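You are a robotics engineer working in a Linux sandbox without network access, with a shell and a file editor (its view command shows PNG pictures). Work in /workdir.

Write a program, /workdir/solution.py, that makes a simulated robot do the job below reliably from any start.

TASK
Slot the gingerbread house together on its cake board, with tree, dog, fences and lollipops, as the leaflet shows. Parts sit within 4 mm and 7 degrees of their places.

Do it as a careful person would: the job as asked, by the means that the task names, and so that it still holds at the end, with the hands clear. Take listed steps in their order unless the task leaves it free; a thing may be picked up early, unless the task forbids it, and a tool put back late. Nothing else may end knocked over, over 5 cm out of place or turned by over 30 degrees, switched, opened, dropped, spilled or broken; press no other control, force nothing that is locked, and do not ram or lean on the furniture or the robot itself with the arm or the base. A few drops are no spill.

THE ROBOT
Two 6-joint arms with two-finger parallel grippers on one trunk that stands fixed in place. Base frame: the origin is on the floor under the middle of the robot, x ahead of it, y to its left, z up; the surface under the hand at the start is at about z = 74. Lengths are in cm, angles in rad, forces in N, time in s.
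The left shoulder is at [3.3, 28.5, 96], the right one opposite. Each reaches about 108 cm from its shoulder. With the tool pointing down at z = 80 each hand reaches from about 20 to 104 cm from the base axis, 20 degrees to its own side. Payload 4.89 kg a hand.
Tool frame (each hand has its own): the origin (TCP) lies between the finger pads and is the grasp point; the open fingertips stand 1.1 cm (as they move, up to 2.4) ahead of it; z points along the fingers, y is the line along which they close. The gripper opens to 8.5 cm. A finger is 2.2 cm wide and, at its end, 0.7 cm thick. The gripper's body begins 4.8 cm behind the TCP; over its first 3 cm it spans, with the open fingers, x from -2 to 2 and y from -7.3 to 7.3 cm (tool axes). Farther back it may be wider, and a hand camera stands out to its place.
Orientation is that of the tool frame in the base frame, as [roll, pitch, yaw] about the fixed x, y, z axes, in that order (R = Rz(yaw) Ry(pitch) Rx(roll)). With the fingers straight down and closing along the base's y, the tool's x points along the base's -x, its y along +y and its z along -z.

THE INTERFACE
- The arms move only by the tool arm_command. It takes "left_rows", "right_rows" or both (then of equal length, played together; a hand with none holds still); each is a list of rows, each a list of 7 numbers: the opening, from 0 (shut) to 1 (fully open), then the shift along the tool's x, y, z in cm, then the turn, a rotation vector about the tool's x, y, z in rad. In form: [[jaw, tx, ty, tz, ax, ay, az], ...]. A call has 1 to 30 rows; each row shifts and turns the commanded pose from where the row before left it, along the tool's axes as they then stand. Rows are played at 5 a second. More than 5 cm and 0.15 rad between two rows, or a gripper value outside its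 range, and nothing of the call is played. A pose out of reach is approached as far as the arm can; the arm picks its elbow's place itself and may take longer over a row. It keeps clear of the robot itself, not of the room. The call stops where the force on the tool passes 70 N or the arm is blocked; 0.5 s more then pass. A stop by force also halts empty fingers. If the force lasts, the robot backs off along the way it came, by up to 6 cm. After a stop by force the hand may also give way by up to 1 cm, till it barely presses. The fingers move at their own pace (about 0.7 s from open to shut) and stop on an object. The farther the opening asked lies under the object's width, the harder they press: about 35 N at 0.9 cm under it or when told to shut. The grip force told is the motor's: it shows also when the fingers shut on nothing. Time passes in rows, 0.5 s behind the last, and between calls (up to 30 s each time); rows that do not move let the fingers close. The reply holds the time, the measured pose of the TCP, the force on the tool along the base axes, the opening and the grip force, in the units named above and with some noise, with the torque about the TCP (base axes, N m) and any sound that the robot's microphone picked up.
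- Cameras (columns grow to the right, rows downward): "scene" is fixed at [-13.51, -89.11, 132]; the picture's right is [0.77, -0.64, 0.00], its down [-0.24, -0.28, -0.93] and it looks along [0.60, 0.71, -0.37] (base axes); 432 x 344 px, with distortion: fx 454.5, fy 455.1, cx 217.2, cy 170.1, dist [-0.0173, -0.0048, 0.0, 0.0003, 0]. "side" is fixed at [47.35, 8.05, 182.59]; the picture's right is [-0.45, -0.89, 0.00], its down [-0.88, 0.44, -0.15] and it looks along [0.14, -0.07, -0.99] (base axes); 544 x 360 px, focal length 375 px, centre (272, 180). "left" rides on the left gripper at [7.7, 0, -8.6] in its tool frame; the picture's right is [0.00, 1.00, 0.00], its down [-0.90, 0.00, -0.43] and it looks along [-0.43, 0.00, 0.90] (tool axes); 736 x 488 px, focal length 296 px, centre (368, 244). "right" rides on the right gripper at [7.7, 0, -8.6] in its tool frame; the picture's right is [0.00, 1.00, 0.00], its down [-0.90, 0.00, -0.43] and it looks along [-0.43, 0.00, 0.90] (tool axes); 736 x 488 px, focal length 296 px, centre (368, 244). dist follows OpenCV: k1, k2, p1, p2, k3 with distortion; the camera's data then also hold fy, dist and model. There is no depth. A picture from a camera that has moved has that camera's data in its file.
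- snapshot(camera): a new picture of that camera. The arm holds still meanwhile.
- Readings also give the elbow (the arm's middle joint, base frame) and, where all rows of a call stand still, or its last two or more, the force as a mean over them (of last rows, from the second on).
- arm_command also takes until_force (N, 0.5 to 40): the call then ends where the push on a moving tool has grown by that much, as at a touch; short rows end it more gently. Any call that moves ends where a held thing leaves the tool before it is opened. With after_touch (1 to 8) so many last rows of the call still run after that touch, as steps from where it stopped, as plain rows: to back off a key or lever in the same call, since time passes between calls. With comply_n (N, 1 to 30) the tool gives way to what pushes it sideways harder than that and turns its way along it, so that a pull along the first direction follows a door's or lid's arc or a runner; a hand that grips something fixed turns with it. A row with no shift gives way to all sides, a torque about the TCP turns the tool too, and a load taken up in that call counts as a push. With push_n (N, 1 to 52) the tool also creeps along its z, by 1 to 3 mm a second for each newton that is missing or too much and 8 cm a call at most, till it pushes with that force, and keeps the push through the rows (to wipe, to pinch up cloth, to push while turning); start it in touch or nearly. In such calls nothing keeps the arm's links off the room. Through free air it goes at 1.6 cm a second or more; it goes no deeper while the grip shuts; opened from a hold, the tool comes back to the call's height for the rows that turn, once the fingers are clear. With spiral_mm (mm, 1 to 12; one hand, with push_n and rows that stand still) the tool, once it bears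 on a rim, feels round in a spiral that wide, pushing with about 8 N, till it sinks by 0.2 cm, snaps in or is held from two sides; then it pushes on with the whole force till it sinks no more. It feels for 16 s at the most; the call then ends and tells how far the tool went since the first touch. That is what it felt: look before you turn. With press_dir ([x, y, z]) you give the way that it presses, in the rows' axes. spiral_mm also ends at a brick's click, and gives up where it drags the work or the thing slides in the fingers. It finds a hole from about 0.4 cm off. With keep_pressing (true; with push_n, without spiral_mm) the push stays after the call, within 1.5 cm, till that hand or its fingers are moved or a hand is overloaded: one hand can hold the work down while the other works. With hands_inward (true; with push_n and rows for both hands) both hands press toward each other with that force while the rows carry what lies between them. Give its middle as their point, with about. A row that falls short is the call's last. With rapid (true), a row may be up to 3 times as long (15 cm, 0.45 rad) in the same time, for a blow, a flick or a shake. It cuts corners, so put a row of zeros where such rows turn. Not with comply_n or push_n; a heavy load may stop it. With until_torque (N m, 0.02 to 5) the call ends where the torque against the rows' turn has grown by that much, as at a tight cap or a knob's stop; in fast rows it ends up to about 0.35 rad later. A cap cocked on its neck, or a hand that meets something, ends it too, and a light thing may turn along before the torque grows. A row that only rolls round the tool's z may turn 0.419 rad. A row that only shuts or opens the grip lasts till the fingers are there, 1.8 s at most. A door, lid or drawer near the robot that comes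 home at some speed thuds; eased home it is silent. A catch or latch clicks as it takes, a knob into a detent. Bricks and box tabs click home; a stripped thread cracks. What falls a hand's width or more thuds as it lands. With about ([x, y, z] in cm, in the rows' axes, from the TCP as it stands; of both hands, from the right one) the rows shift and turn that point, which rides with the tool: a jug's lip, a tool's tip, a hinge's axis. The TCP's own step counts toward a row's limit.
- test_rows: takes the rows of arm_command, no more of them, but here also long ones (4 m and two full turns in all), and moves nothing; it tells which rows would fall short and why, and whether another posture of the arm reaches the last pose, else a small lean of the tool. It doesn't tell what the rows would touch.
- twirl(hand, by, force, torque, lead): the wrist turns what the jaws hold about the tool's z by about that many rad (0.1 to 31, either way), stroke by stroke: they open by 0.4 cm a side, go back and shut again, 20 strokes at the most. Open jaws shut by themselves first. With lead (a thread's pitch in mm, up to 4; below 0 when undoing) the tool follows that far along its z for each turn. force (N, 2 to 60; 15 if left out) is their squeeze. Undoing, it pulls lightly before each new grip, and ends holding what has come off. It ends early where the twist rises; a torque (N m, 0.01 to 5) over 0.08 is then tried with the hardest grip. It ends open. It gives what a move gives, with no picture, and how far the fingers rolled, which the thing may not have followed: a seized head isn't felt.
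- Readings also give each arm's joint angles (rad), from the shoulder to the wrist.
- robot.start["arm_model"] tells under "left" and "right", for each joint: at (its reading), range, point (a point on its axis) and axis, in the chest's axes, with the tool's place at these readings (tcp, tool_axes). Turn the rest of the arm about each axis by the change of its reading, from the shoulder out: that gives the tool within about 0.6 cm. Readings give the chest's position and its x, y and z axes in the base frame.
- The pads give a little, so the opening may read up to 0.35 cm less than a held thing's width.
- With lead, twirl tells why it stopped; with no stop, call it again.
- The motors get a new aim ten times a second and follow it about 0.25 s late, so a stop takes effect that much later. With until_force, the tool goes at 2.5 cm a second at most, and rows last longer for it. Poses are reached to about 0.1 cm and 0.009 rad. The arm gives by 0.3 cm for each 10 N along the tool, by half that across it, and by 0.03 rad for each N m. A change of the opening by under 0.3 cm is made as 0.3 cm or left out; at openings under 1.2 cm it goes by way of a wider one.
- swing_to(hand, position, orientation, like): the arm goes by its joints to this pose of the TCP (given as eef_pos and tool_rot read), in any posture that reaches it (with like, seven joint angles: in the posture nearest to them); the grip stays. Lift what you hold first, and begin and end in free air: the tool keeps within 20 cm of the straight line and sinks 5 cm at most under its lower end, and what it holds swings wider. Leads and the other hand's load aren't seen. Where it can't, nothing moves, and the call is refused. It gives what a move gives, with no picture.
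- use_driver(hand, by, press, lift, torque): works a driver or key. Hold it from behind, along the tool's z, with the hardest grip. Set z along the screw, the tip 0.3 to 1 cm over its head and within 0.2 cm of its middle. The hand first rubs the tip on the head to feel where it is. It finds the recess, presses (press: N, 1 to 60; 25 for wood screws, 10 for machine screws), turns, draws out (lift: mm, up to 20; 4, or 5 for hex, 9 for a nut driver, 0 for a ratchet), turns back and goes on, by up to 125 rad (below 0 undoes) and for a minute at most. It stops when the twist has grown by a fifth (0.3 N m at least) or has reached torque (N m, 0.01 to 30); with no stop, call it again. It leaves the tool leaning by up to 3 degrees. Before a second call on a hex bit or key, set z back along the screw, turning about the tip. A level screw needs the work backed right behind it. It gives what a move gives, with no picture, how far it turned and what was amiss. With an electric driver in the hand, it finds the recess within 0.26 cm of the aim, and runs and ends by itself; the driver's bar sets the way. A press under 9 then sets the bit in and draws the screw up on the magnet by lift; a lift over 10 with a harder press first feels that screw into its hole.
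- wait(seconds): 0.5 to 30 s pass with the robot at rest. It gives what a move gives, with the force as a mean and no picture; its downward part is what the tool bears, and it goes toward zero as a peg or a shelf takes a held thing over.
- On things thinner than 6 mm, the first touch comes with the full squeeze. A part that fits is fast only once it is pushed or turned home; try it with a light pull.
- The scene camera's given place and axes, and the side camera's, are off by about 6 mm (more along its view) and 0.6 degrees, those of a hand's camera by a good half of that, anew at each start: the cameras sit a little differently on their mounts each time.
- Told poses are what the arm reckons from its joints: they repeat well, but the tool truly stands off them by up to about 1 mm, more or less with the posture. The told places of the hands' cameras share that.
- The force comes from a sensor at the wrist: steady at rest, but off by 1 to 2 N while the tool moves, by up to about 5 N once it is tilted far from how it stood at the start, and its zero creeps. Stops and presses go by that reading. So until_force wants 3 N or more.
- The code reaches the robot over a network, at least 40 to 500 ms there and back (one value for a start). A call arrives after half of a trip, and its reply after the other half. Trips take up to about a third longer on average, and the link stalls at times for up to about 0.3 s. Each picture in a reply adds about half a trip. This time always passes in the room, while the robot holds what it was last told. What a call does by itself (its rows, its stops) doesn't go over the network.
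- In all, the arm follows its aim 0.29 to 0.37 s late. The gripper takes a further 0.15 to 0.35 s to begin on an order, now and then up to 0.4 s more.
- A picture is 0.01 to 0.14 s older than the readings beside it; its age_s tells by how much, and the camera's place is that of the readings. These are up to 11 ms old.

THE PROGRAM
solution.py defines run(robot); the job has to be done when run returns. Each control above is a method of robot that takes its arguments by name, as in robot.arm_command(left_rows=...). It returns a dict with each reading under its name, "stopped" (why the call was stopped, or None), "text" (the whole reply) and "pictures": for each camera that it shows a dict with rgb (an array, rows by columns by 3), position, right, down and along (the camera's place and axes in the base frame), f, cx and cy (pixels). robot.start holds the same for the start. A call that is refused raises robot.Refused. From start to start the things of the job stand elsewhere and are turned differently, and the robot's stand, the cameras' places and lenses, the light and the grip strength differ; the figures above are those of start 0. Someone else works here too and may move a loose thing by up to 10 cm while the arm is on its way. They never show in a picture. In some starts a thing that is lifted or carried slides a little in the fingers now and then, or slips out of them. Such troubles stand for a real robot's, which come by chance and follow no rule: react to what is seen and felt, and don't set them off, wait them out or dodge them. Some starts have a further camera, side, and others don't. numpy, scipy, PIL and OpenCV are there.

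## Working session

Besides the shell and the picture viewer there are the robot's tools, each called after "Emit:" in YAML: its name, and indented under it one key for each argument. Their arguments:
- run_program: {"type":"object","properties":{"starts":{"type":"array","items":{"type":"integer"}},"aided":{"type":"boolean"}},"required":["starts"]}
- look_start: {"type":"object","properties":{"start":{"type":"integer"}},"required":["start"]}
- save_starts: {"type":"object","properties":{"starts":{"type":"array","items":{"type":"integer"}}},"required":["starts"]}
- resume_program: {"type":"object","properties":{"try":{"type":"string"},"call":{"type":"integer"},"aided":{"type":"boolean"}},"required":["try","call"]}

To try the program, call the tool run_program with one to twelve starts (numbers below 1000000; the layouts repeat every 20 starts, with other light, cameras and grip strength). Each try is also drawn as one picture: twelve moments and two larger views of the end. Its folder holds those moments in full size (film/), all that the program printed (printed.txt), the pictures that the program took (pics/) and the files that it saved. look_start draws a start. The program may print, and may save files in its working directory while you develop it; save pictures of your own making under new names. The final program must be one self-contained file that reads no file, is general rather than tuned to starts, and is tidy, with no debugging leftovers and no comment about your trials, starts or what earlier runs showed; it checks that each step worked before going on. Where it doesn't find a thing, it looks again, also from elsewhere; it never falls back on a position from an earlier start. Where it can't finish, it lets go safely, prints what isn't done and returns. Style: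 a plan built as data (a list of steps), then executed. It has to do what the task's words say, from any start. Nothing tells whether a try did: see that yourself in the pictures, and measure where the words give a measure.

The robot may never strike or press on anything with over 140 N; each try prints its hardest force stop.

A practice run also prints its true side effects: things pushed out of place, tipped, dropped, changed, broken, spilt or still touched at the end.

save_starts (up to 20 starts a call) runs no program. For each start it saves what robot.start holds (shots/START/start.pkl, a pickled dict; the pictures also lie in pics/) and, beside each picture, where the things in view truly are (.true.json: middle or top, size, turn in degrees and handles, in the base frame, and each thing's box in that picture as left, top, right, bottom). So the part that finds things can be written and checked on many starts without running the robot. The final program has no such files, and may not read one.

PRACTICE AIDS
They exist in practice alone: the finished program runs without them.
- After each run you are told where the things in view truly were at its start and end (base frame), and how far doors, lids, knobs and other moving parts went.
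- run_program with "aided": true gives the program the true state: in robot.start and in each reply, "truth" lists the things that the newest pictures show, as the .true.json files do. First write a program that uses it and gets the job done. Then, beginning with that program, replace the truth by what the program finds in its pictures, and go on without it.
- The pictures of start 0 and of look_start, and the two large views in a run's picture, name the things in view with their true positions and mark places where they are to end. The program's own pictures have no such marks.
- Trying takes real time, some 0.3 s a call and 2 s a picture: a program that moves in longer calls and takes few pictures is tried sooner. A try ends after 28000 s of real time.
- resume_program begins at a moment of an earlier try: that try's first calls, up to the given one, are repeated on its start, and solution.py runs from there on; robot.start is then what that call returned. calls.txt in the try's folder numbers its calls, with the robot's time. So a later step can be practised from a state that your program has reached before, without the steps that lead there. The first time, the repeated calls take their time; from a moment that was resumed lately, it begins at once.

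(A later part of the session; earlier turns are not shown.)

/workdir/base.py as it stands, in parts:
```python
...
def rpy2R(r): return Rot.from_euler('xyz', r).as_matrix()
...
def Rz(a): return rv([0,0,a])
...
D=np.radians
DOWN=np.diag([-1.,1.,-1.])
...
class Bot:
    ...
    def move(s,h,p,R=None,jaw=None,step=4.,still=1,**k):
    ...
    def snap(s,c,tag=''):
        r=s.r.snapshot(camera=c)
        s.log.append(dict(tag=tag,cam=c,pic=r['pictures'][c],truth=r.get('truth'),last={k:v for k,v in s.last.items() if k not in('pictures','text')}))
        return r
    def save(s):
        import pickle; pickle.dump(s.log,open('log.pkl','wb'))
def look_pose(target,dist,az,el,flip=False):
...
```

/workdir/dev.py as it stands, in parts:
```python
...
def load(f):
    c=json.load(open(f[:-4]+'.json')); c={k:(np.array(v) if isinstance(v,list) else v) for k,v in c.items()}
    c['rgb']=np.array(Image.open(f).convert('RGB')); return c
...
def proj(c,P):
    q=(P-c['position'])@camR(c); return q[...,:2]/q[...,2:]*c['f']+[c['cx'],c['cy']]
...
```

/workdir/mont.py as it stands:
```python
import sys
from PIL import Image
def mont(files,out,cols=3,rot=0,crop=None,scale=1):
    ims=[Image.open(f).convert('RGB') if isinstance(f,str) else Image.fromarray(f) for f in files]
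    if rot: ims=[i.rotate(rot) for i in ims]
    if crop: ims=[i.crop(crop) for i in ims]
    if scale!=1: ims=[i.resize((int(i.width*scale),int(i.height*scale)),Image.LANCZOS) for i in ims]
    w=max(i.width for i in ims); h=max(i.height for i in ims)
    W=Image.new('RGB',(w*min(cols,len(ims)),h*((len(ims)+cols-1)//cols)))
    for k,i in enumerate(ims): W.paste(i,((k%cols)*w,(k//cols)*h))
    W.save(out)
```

View /workdir/pics/a.png

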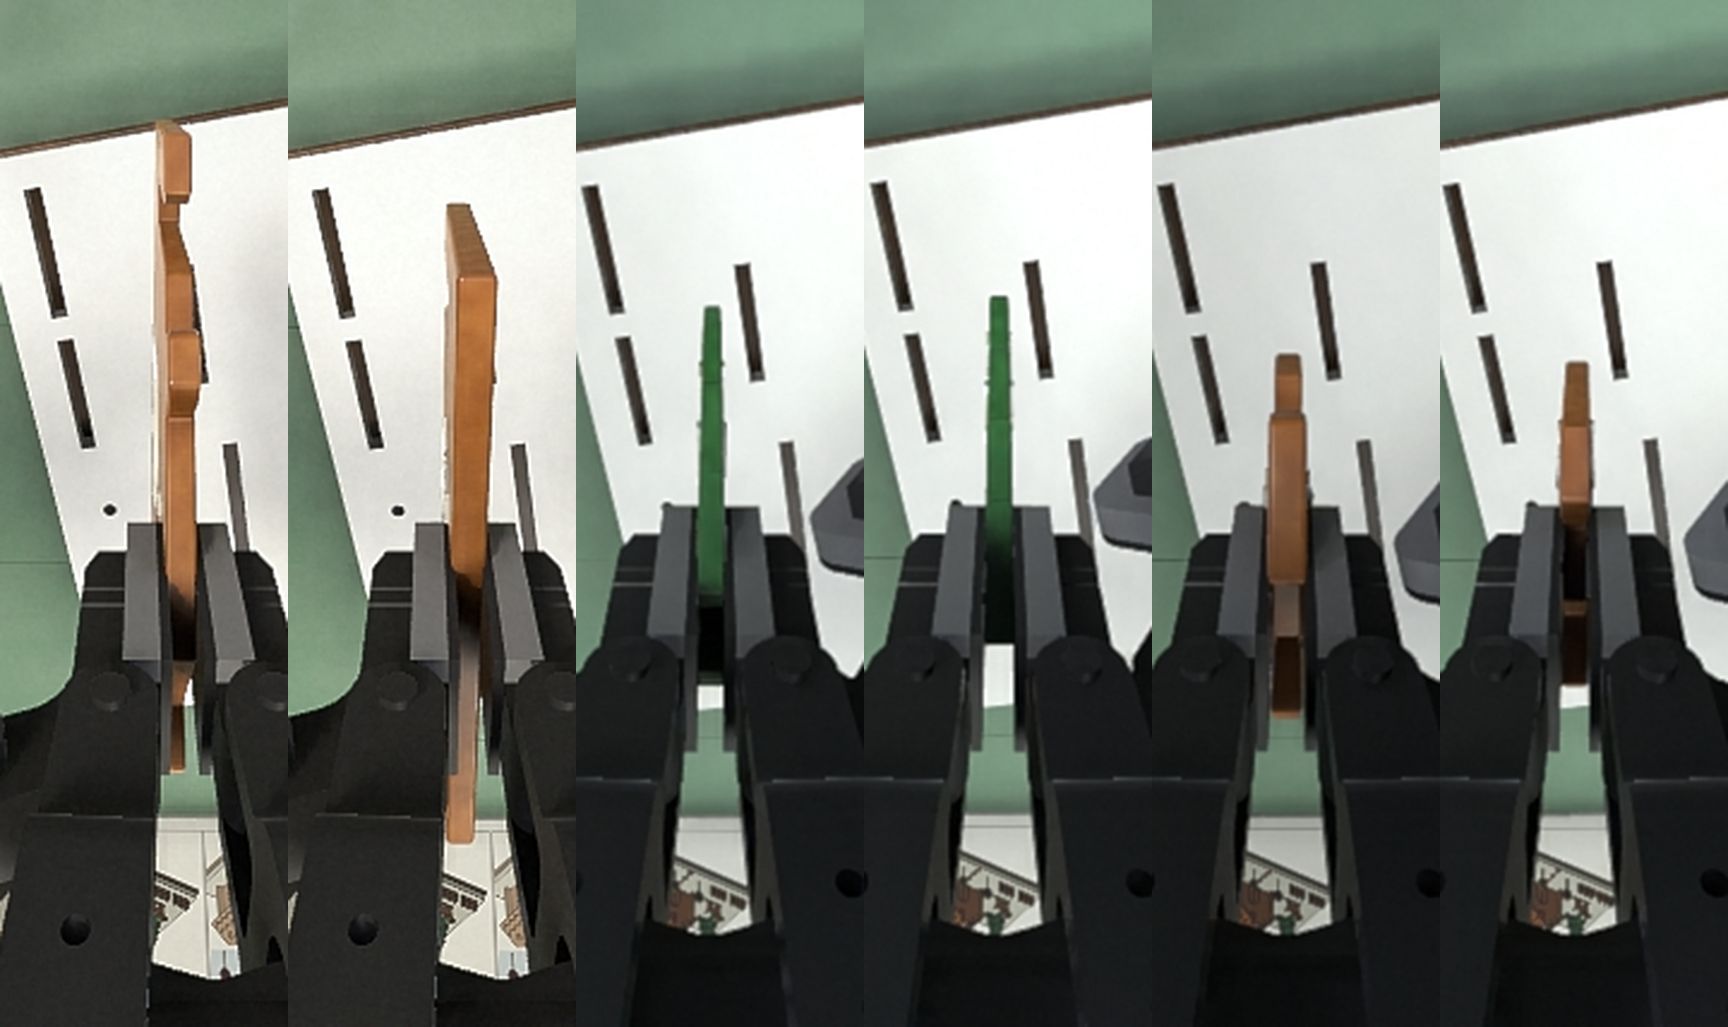

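```bash
cd /workdir; cp base.py solution.py; cat >> solution.py <<'E'
def run(robot):
    b=Bot(robot); T=robot.start['truth']
    def th(n,i=0): return [t for t in T if t['name']==n][i]
    def look(h,t,d,az,el,tag):
        p,R=look_pose(t,d,D(az),D(el)); b.move(h,p,R,still=2); b.snap(h,tag)
    B=np.array(th('cake board')['centre'])+[0,0,1]
    b.move('right',[45,-45,105],DOWN)
    for az,el,d in ((0,80,30),(-60,60,25),(-110,85,22),(-30,45,28),(40,65,22),(100,88,30)):
        look('left',B,d,az,el,'cal')
    b.move('left',[55,25,102],Rz(.5)@DOWN)
    g=np.array(th('door gable')['centre'])
    b.move('left',[60,35,102],DOWN)
    look('left',g+[0,0,3],23,-11,40,'gable')
    look('left',g+[-3,0,-2],27,20,60,'gable')
    look('left',g+[-3,0,-2],27,-50,70,'gable')
    b.move('left',[45,45,105],DOWN)
    b.move('right',[55,-10,100],DOWN)
    for az,el,d in ((0,80,30),(60,60,25),(110,85,22),(30,45,28),(-40,65,22),(-100,88,30)):
        look('right',B,d,az,el,'cal')
    b.move('right',[55,-20,100],DOWN)
    r=np.array([t for t in T if t['name']=='roof panel' and t['centre'][1]<0][0]['centre'])
    look('right',r,16,-28,88,'roof')
    look('right',r,16,62,88,'roof')
    look('right',r+[0,0,1],16,62,45,'roof')
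    look('right',r+[0,0,1],16,-28,45,'roof')
    b.move('right',[60,-20,95],DOWN)
    k=np.array(th('gingerbread dog')['centre'])
    look('right',k+[0,0,1],18,0,45,'rack')
    look('right',k+[4,0,3],19,10,35,'rack')
    look('right',k,23,0,85,'rack')
    look('right',k,23,60,65,'rack')
    b.move('right',[80,-20,97],DOWN)
    l=np.array(th('red lollipop')['centre'])
    look('right',l+[0,0,0],17,40,85,'lolli')
    look('right',l+[0,0,0],17,90,60,'lolli')
    b.move('right',[70,-30,95],DOWN)
    l=np.array(th('peppermint stick')['centre'])
    look('right',l,18,90,70,'stick')
    b.save()
E
```

```text
(no output)
```

Emit:
run_program:
  starts: [0]
  aided: true

```text
start 0: the program ran to its end; ended at 95 s after 61 calls; force stops 0; side effects: none; picture: runs/007_start0/film.png
truly, at the start (base frame, cm): cake board middle [63.7, 10.2, 75.3], turned 9.0 degrees; window gable middle [82.9, 36.2, 81.1], turned -101.0 degrees; door gable middle [78.0, 37.2, 81.1], turned -101.0 degrees; gingerbread wall middle [68.2, 39.0, 78.0], turned -101.0 degrees; gingerbread wall middle [73.1, 38.1, 78.0], turned -101.0 degrees; roof panel middle [50.4, 34.9, 75.3], turned -167.0 degrees; roof panel middle [51.8, -26.2, 75.3], turned 152.0 degrees; peppermint stick middle [69.6, -30.9, 74.7], turned -101.0 degrees; forked tree half middle [74.5, -16.6, 78.7], turned -90.0 degrees; pointed tree half middle [74.5, -24.4, 79.2], turned -90.0 degrees; gingerbread dog middle [70.5, -20.3, 77.8], turned -90.0 degrees; gingerbread fence middle [66.5, -16.6, 76.7], turned -90.0 degrees; gingerbread fence middle [66.5, -24.4, 76.7], turned -90.0 degrees; red lollipop middle [86.7, -20.6, 74.5], turned 9.0 degrees; yellow lollipop middle [73.9, -8.4, 75.0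], turned 42.0 degrees; biscuit rack middle [70.5, -20.5, 75.0], turned -90.0 degrees
truly, at the end (base frame, cm): cake board middle [63.7, 10.2, 75.3], turned 9.0 degrees; window gable middle [82.9, 36.2, 81.1], turned -101.0 degrees; door gable middle [78.0, 37.2, 81.1], turned -101.0 degrees; gingerbread wall middle [68.2, 39.0, 78.0], turned -101.0 degrees; gingerbread wall middle [73.1, 38.1, 78.0], turned -101.0 degrees; roof panel middle [50.4, 34.9, 75.3], turned -167.0 degrees; roof panel middle [51.8, -26.2, 75.3], turned 152.0 degrees; peppermint stick middle [69.6, -30.9, 74.7], turned -101.0 degrees; forked tree half middle [74.5, -16.6, 78.7], turned -90.0 degrees; pointed tree half middle [74.5, -24.4, 79.2], turned -90.0 degrees; gingerbread dog middle [70.5, -20.3, 77.8], turned -90.0 degrees; gingerbread fence middle [66.5, -16.6, 76.7], turned -90.0 degrees; gingerbread fence middle [66.5, -24.4, 76.7], turned -90.0 degrees; red lollipop middle [86.7, -20.6, 74.5], turned 9.0 degrees; yellow lollipop middle [73.9, -8.4, 75.0], turned 42.0 degrees; biscuit rack middle [70.5, -20.5, 75.0], turned -90.0 degrees
STOP right [ 88.783 -18.852  80.683] [ 87.38 -19.07  82.94] None
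```

```bash
cd /workdir; python3 - <<'E'
import pickle
from mont import mont
L=pickle.load(open('runs/007_start0/log.pkl','rb'))
print([(i,l['tag']) for i,l in enumerate(L)])
f=[L[i]['pic']['rgb'] for i in (15,16,17,19,20,21,23,24,6)]
mont(f,'pics/a.png',3,180,(170,90,570,420),1.6)
E
```

```text
[(0, 'cal'), (1, 'cal'), (2, 'cal'), (3, 'cal'), (4, 'cal'), (5, 'cal'), (6, 'gable'), (7, 'gable'), (8, 'gable'), (9, 'cal'), (10, 'cal'), (11, 'cal'), (12, 'cal'), (13, 'cal'), (14, 'cal'), (15, 'roof'), (16, 'roof'), (17, 'roof'), (18, 'roof'), (19, 'rack'), (20, 'rack'), (21, 'rack'), (22, 'rack'), (23, 'lolli'), (24, 'lolli'), (25, 'stick')]
```

View /workdir/pics/a.png

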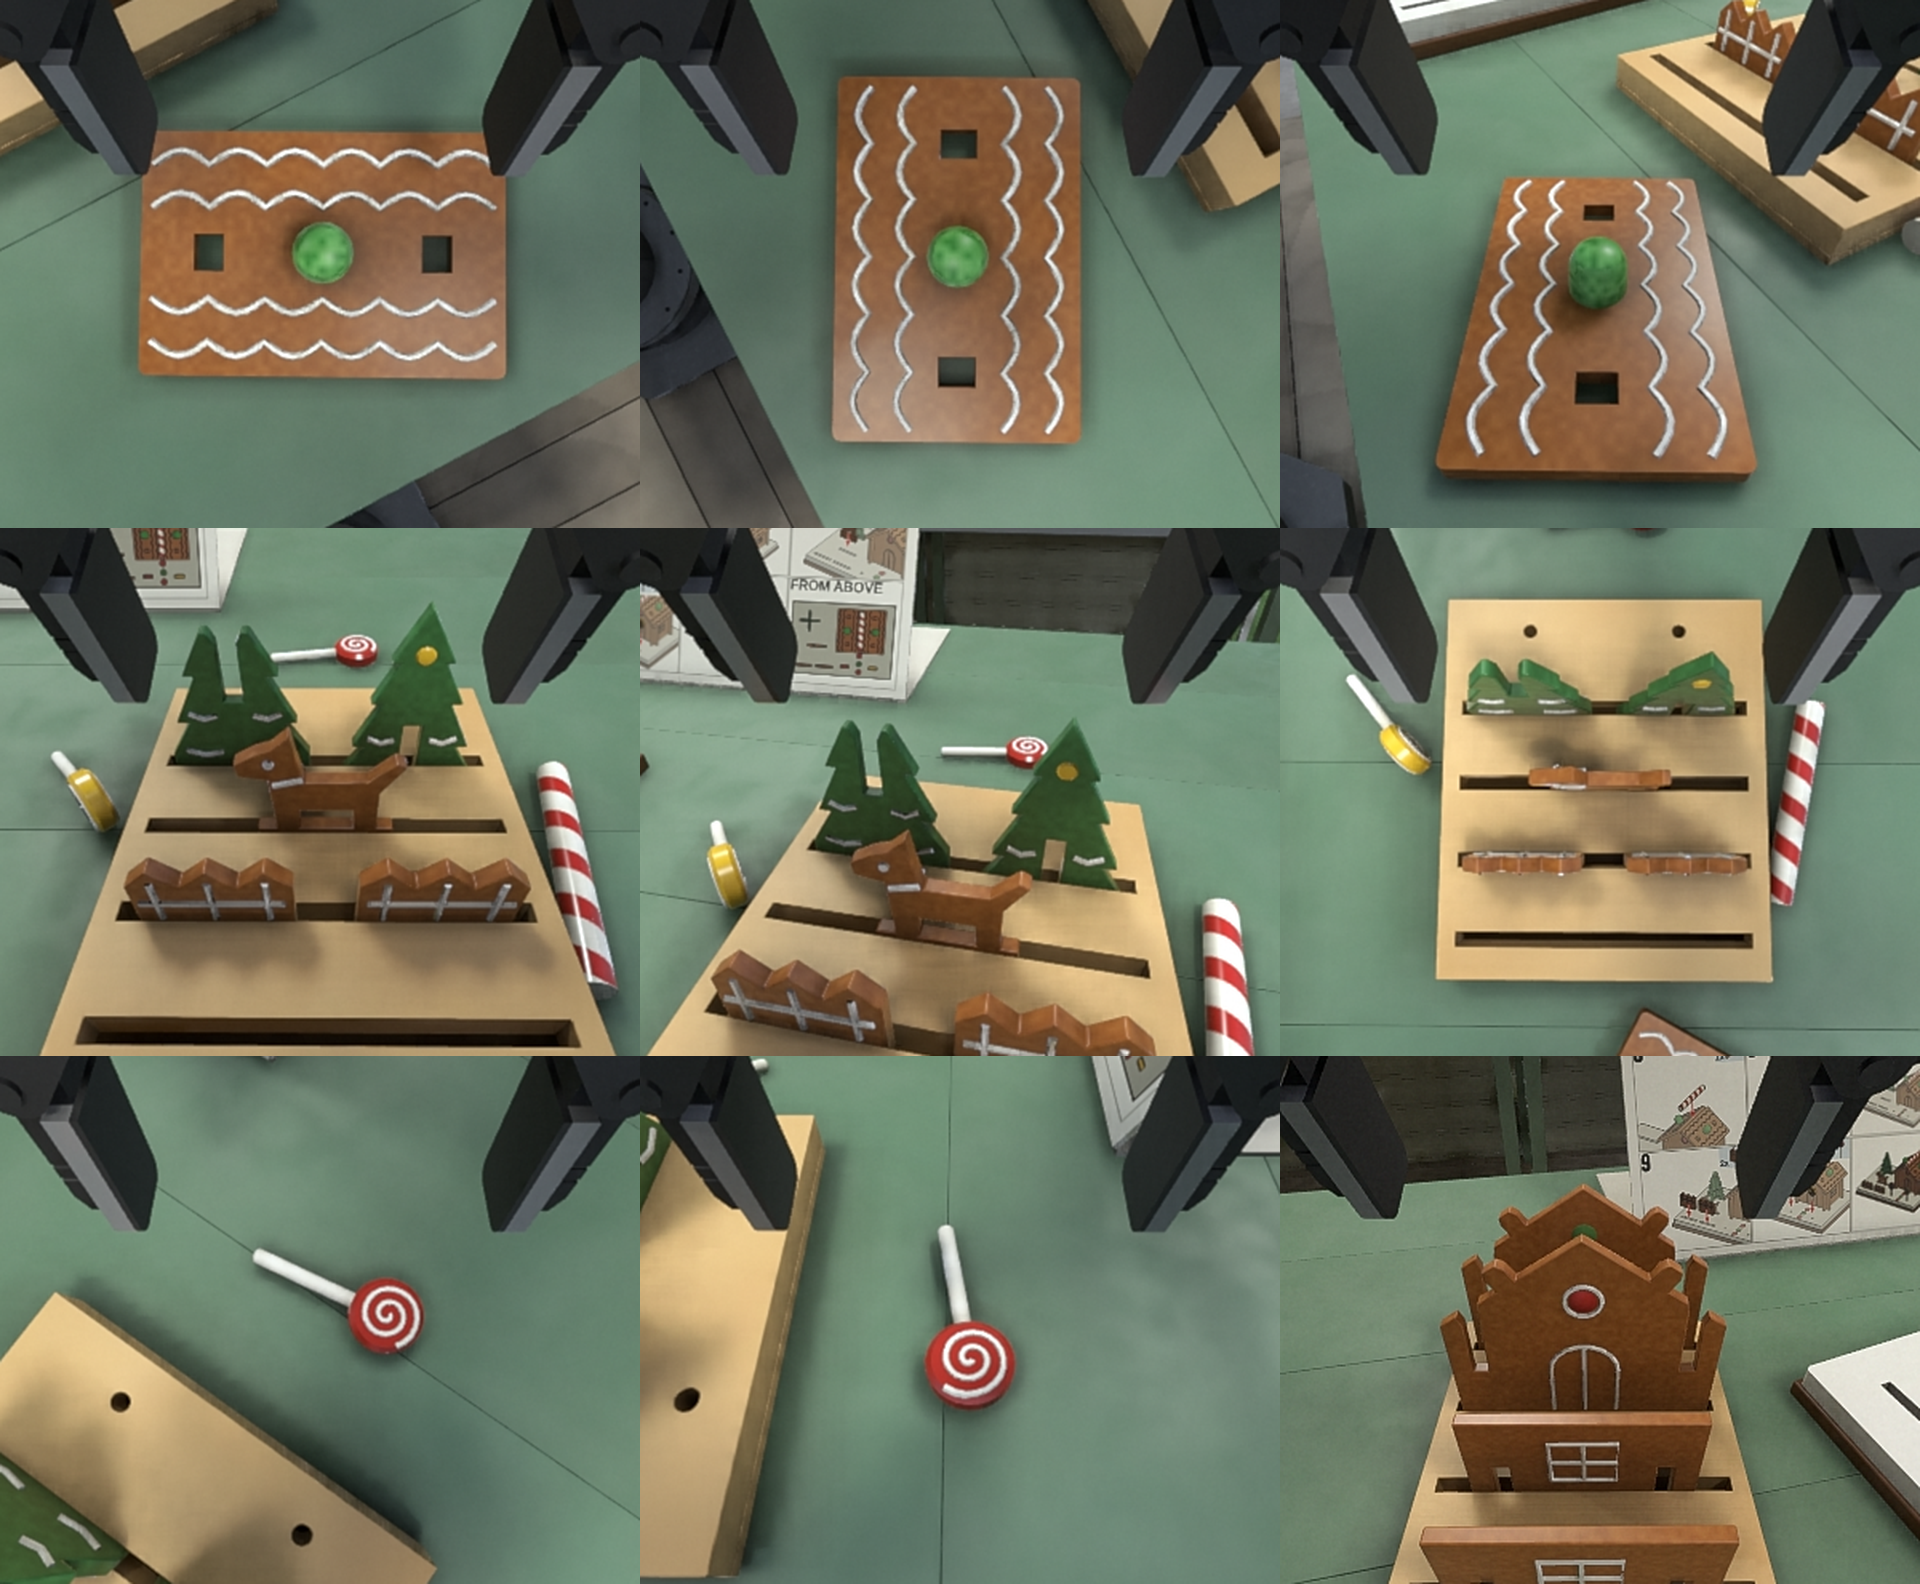

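```bash
cd /workdir
python3 - <<'E'
import pickle,json
from dev import *
for s in range(20):
    d=pickle.load(open(f'shots/{s}/start.pkl','rb'))
    T={}
    for f in sorted(glob.glob(f'shots/{s}/pics/*.true.json')):
        for t in json.load(open(f))['things']: T[(t['name'],tuple(t['centre']))]=t
    for h in ('left','right'):
        c=d['pictures'][h]; out=[]
        Rt=rpy2R(d[h+'_tool_rot']); pt=np.array(d[h+'_eef_pos'])
        def col(name,w,l,z):
            best=None
            for t in T.values():
                if t['name']!=name: continue
                g=np.stack(np.meshgrid(np.linspace(-w,w,30),np.linspace(-l,l,30),[0]),-1).reshape(-1,3)@Rz(D(t['yaw'])).T+[*t['centre'][:2],z]
                u=proj(c,g).astype(int); ok=(u[:,0]>=0)&(u[:,0]<736)&(u[:,1]>=0)&(u[:,1]<285)
                if ok.sum()>150 and (best is None or ok.sum()>len(best)): best=c['rgb'][u[ok,1],u[ok,0]]
            if best is None: return ' '*16
            m=np.median(best,0); return '%3d %5.2f %5.2f '%(m[1],np.log(m[0]/m[1]),np.log(m[2]/m[1]))
        im=c['rgb'][:280].reshape(-1,3).astype(float)+1; a=np.log(im[:,0]/im[:,1]); bb=np.log(im[:,2]/im[:,1]); k=(a<-.12)&(bb<0)
        if s<12 or h=='left': print(s,h[0],col('cake board',14,9,76.4),'|',col('roof panel',4,6,74.7),'|',col('biscuit rack',8,9,76),'| %3d %5.2f %5.2f'%(np.median(im[k,1]),np.median(a[k]),np.median(bb[k])), (Rt.T@(c['position']-pt)).round(2), (Rt.T@c['along']).round(3))
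E
```

```text
0 l 240  0.01 -0.04  | 102  0.44 -0.58  | 110  0.22 -0.33  | 130 -0.21 -0.20 [ 7.69  0.02 -8.55] [-0.43  -0.001  0.903]
0 r 255  0.00  0.00  | 123  0.35 -0.43  | 140  0.15 -0.30  | 160 -0.22 -0.16 [ 7.64  0.03 -8.67] [-0.43  -0.001  0.903]
1 l 253 -0.00 -0.01  | 118  0.41 -0.49  | 105  0.25 -0.35  | 148 -0.22 -0.17 [ 7.68 -0.01 -8.54] [-0.43  -0.001  0.903]
1 r 232  0.00 -0.02  | 102  0.40 -0.47  |                  | 137 -0.21 -0.17 [ 7.68  0.04 -8.68] [-0.431 -0.001  0.903]
2 l 255  0.00  0.00  | 126  0.41 -0.53  | 101  0.26 -0.35  | 161 -0.22 -0.18 [ 7.72  0.03 -8.54] [-0.43  -0.002  0.903]
2 r                  |                  |                  | 138 -0.19 -0.18 [ 7.67  0.03 -8.66] [-0.431 -0.001  0.903]
3 l 243  0.02 -0.05  | 106  0.45 -0.55  | 133  0.25 -0.36  | 134 -0.19 -0.21 [ 7.68  0.01 -8.56] [-0.429 -0.001  0.903]
3 r 224  0.03 -0.06  | 100  0.42 -0.46  | 113  0.22 -0.33  | 129 -0.19 -0.22 [ 7.64  0.01 -8.68] [-0.429 -0.002  0.903]
4 l 248 -0.01 -0.03  | 115  0.41 -0.54  |  97  0.20 -0.39  | 143 -0.23 -0.20 [ 7.7  -0.01 -8.52] [-0.43  -0.001  0.903]
4 r 242 -0.02 -0.03  | 110  0.34 -0.41  |                  | 138 -0.23 -0.18 [ 7.73 -0.02 -8.65] [-0.431  0.     0.902]
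5 l 240  0.00 -0.02  | 105  0.43 -0.53  |  85  0.29 -0.40  | 132 -0.22 -0.18 [ 7.68 -0.01 -8.54] [-0.431 -0.     0.902]
5 r 216 -0.01  0.01  |  96  0.36 -0.41  |                  | 121 -0.24 -0.14 [ 7.72  0.01 -8.7 ] [-0.43   0.001  0.903]
6 l 218  0.03 -0.05  |  93  0.44 -0.53  | 126  0.20 -0.35  | 122 -0.20 -0.20 [ 7.68 -0.06 -8.58] [-0.43   0.001  0.903]
6 r 255  0.00  0.00  | 122  0.38 -0.46  | 145  0.16 -0.33  | 155 -0.23 -0.16 [ 7.69 -0.03 -8.66] [-0.43  -0.     0.903]
7 l                  | 112  0.39 -0.50  |                  | 149 -0.21 -0.20 [ 7.69 -0.04 -8.56] [-0.43   0.002  0.903]
7 r 242  0.03 -0.03  | 115  0.44 -0.54  | 143  0.19 -0.32  | 144 -0.19 -0.18 [ 7.63  0.05 -8.66] [-0.43   0.002  0.903]
8 l 225  0.02 -0.05  | 101  0.44 -0.61  |  96  0.20 -0.36  | 126 -0.20 -0.22 [ 7.68  0.04 -8.51] [-0.432 -0.002  0.902]
8 r 244  0.01 -0.03  | 100  0.44 -0.54  | 138  0.17 -0.33  | 143 -0.21 -0.18 [ 7.64  0.01 -8.69] [-0.43  -0.001  0.903]
9 l 226  0.03 -0.02  | 100  0.46 -0.51  | 115  0.22 -0.31  | 128 -0.19 -0.17 [ 7.73 -0.01 -8.56] [-0.43  -0.001  0.903]
9 r 201  0.06 -0.05  | 101  0.39 -0.39  | 106  0.25 -0.37  | 119 -0.16 -0.21 [ 7.71 -0.03 -8.66] [-0.43   0.001  0.903]
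10 l 217  0.00 -0.04  | 101  0.42 -0.50  | 113  0.21 -0.36  | 125 -0.22 -0.20 [ 7.71  0.   -8.53] [-0.432  0.001  0.902]
10 r 241  0.02 -0.04  | 116  0.38 -0.37  |                  | 153 -0.19 -0.18 [ 7.73  0.04 -8.69] [-0.431  0.     0.902]
11 l 254 -0.00 -0.00  | 125  0.39 -0.46  | 142  0.19 -0.30  | 156 -0.24 -0.16 [ 7.64  0.03 -8.55] [-0.429 -0.     0.903]
11 r 222  0.02 -0.04  | 102  0.40 -0.42  | 129  0.20 -0.33  | 139 -0.21 -0.19 [ 7.68  0.01 -8.68] [-0.43   0.     0.903]
12 l 248 -0.01 -0.04  | 120  0.37 -0.46  | 127  0.20 -0.33  | 143 -0.23 -0.19 [ 7.7  -0.01 -8.53] [-0.431 -0.001  0.902]
13 l 197  0.05 -0.06  |  89  0.48 -0.58  |  72  0.35 -0.45  | 110 -0.18 -0.22 [ 7.68  0.03 -8.53] [-0.432 -0.001  0.902]
14 l 216  0.08 -0.08  |  92  0.52 -0.63  | 105  0.31 -0.39  | 119 -0.15 -0.24 [ 7.7   0.   -8.56] [-0.43  -0.     0.903]
15 l 237  0.03 -0.06  | 103  0.47 -0.59  | 104  0.25 -0.37  | 129 -0.18 -0.22 [ 7.71 -0.01 -8.55] [-0.431 -0.     0.902]
16 l 255  0.00  0.00  | 137  0.39 -0.41  |                  | 166 -0.16 -0.19 [ 7.68  0.02 -8.54] [-0.43  -0.001  0.903]
17 l 245  0.04 -0.06  | 110  0.48 -0.59  |                  | 139 -0.17 -0.23 [ 7.71 -0.03 -8.55] [-0.43   0.001  0.903]
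18 l 228  0.01 -0.04  | 101  0.44 -0.57  | 115  0.21 -0.36  | 130 -0.21 -0.20 [ 7.68 -0.02 -8.53] [-0.43  -0.001  0.903]
19 l 229  0.00 -0.04  | 108  0.39 -0.48  | 122  0.18 -0.37  | 132 -0.22 -0.20 [ 7.72  0.03 -8.56] [-0.431  0.     0.902]
```

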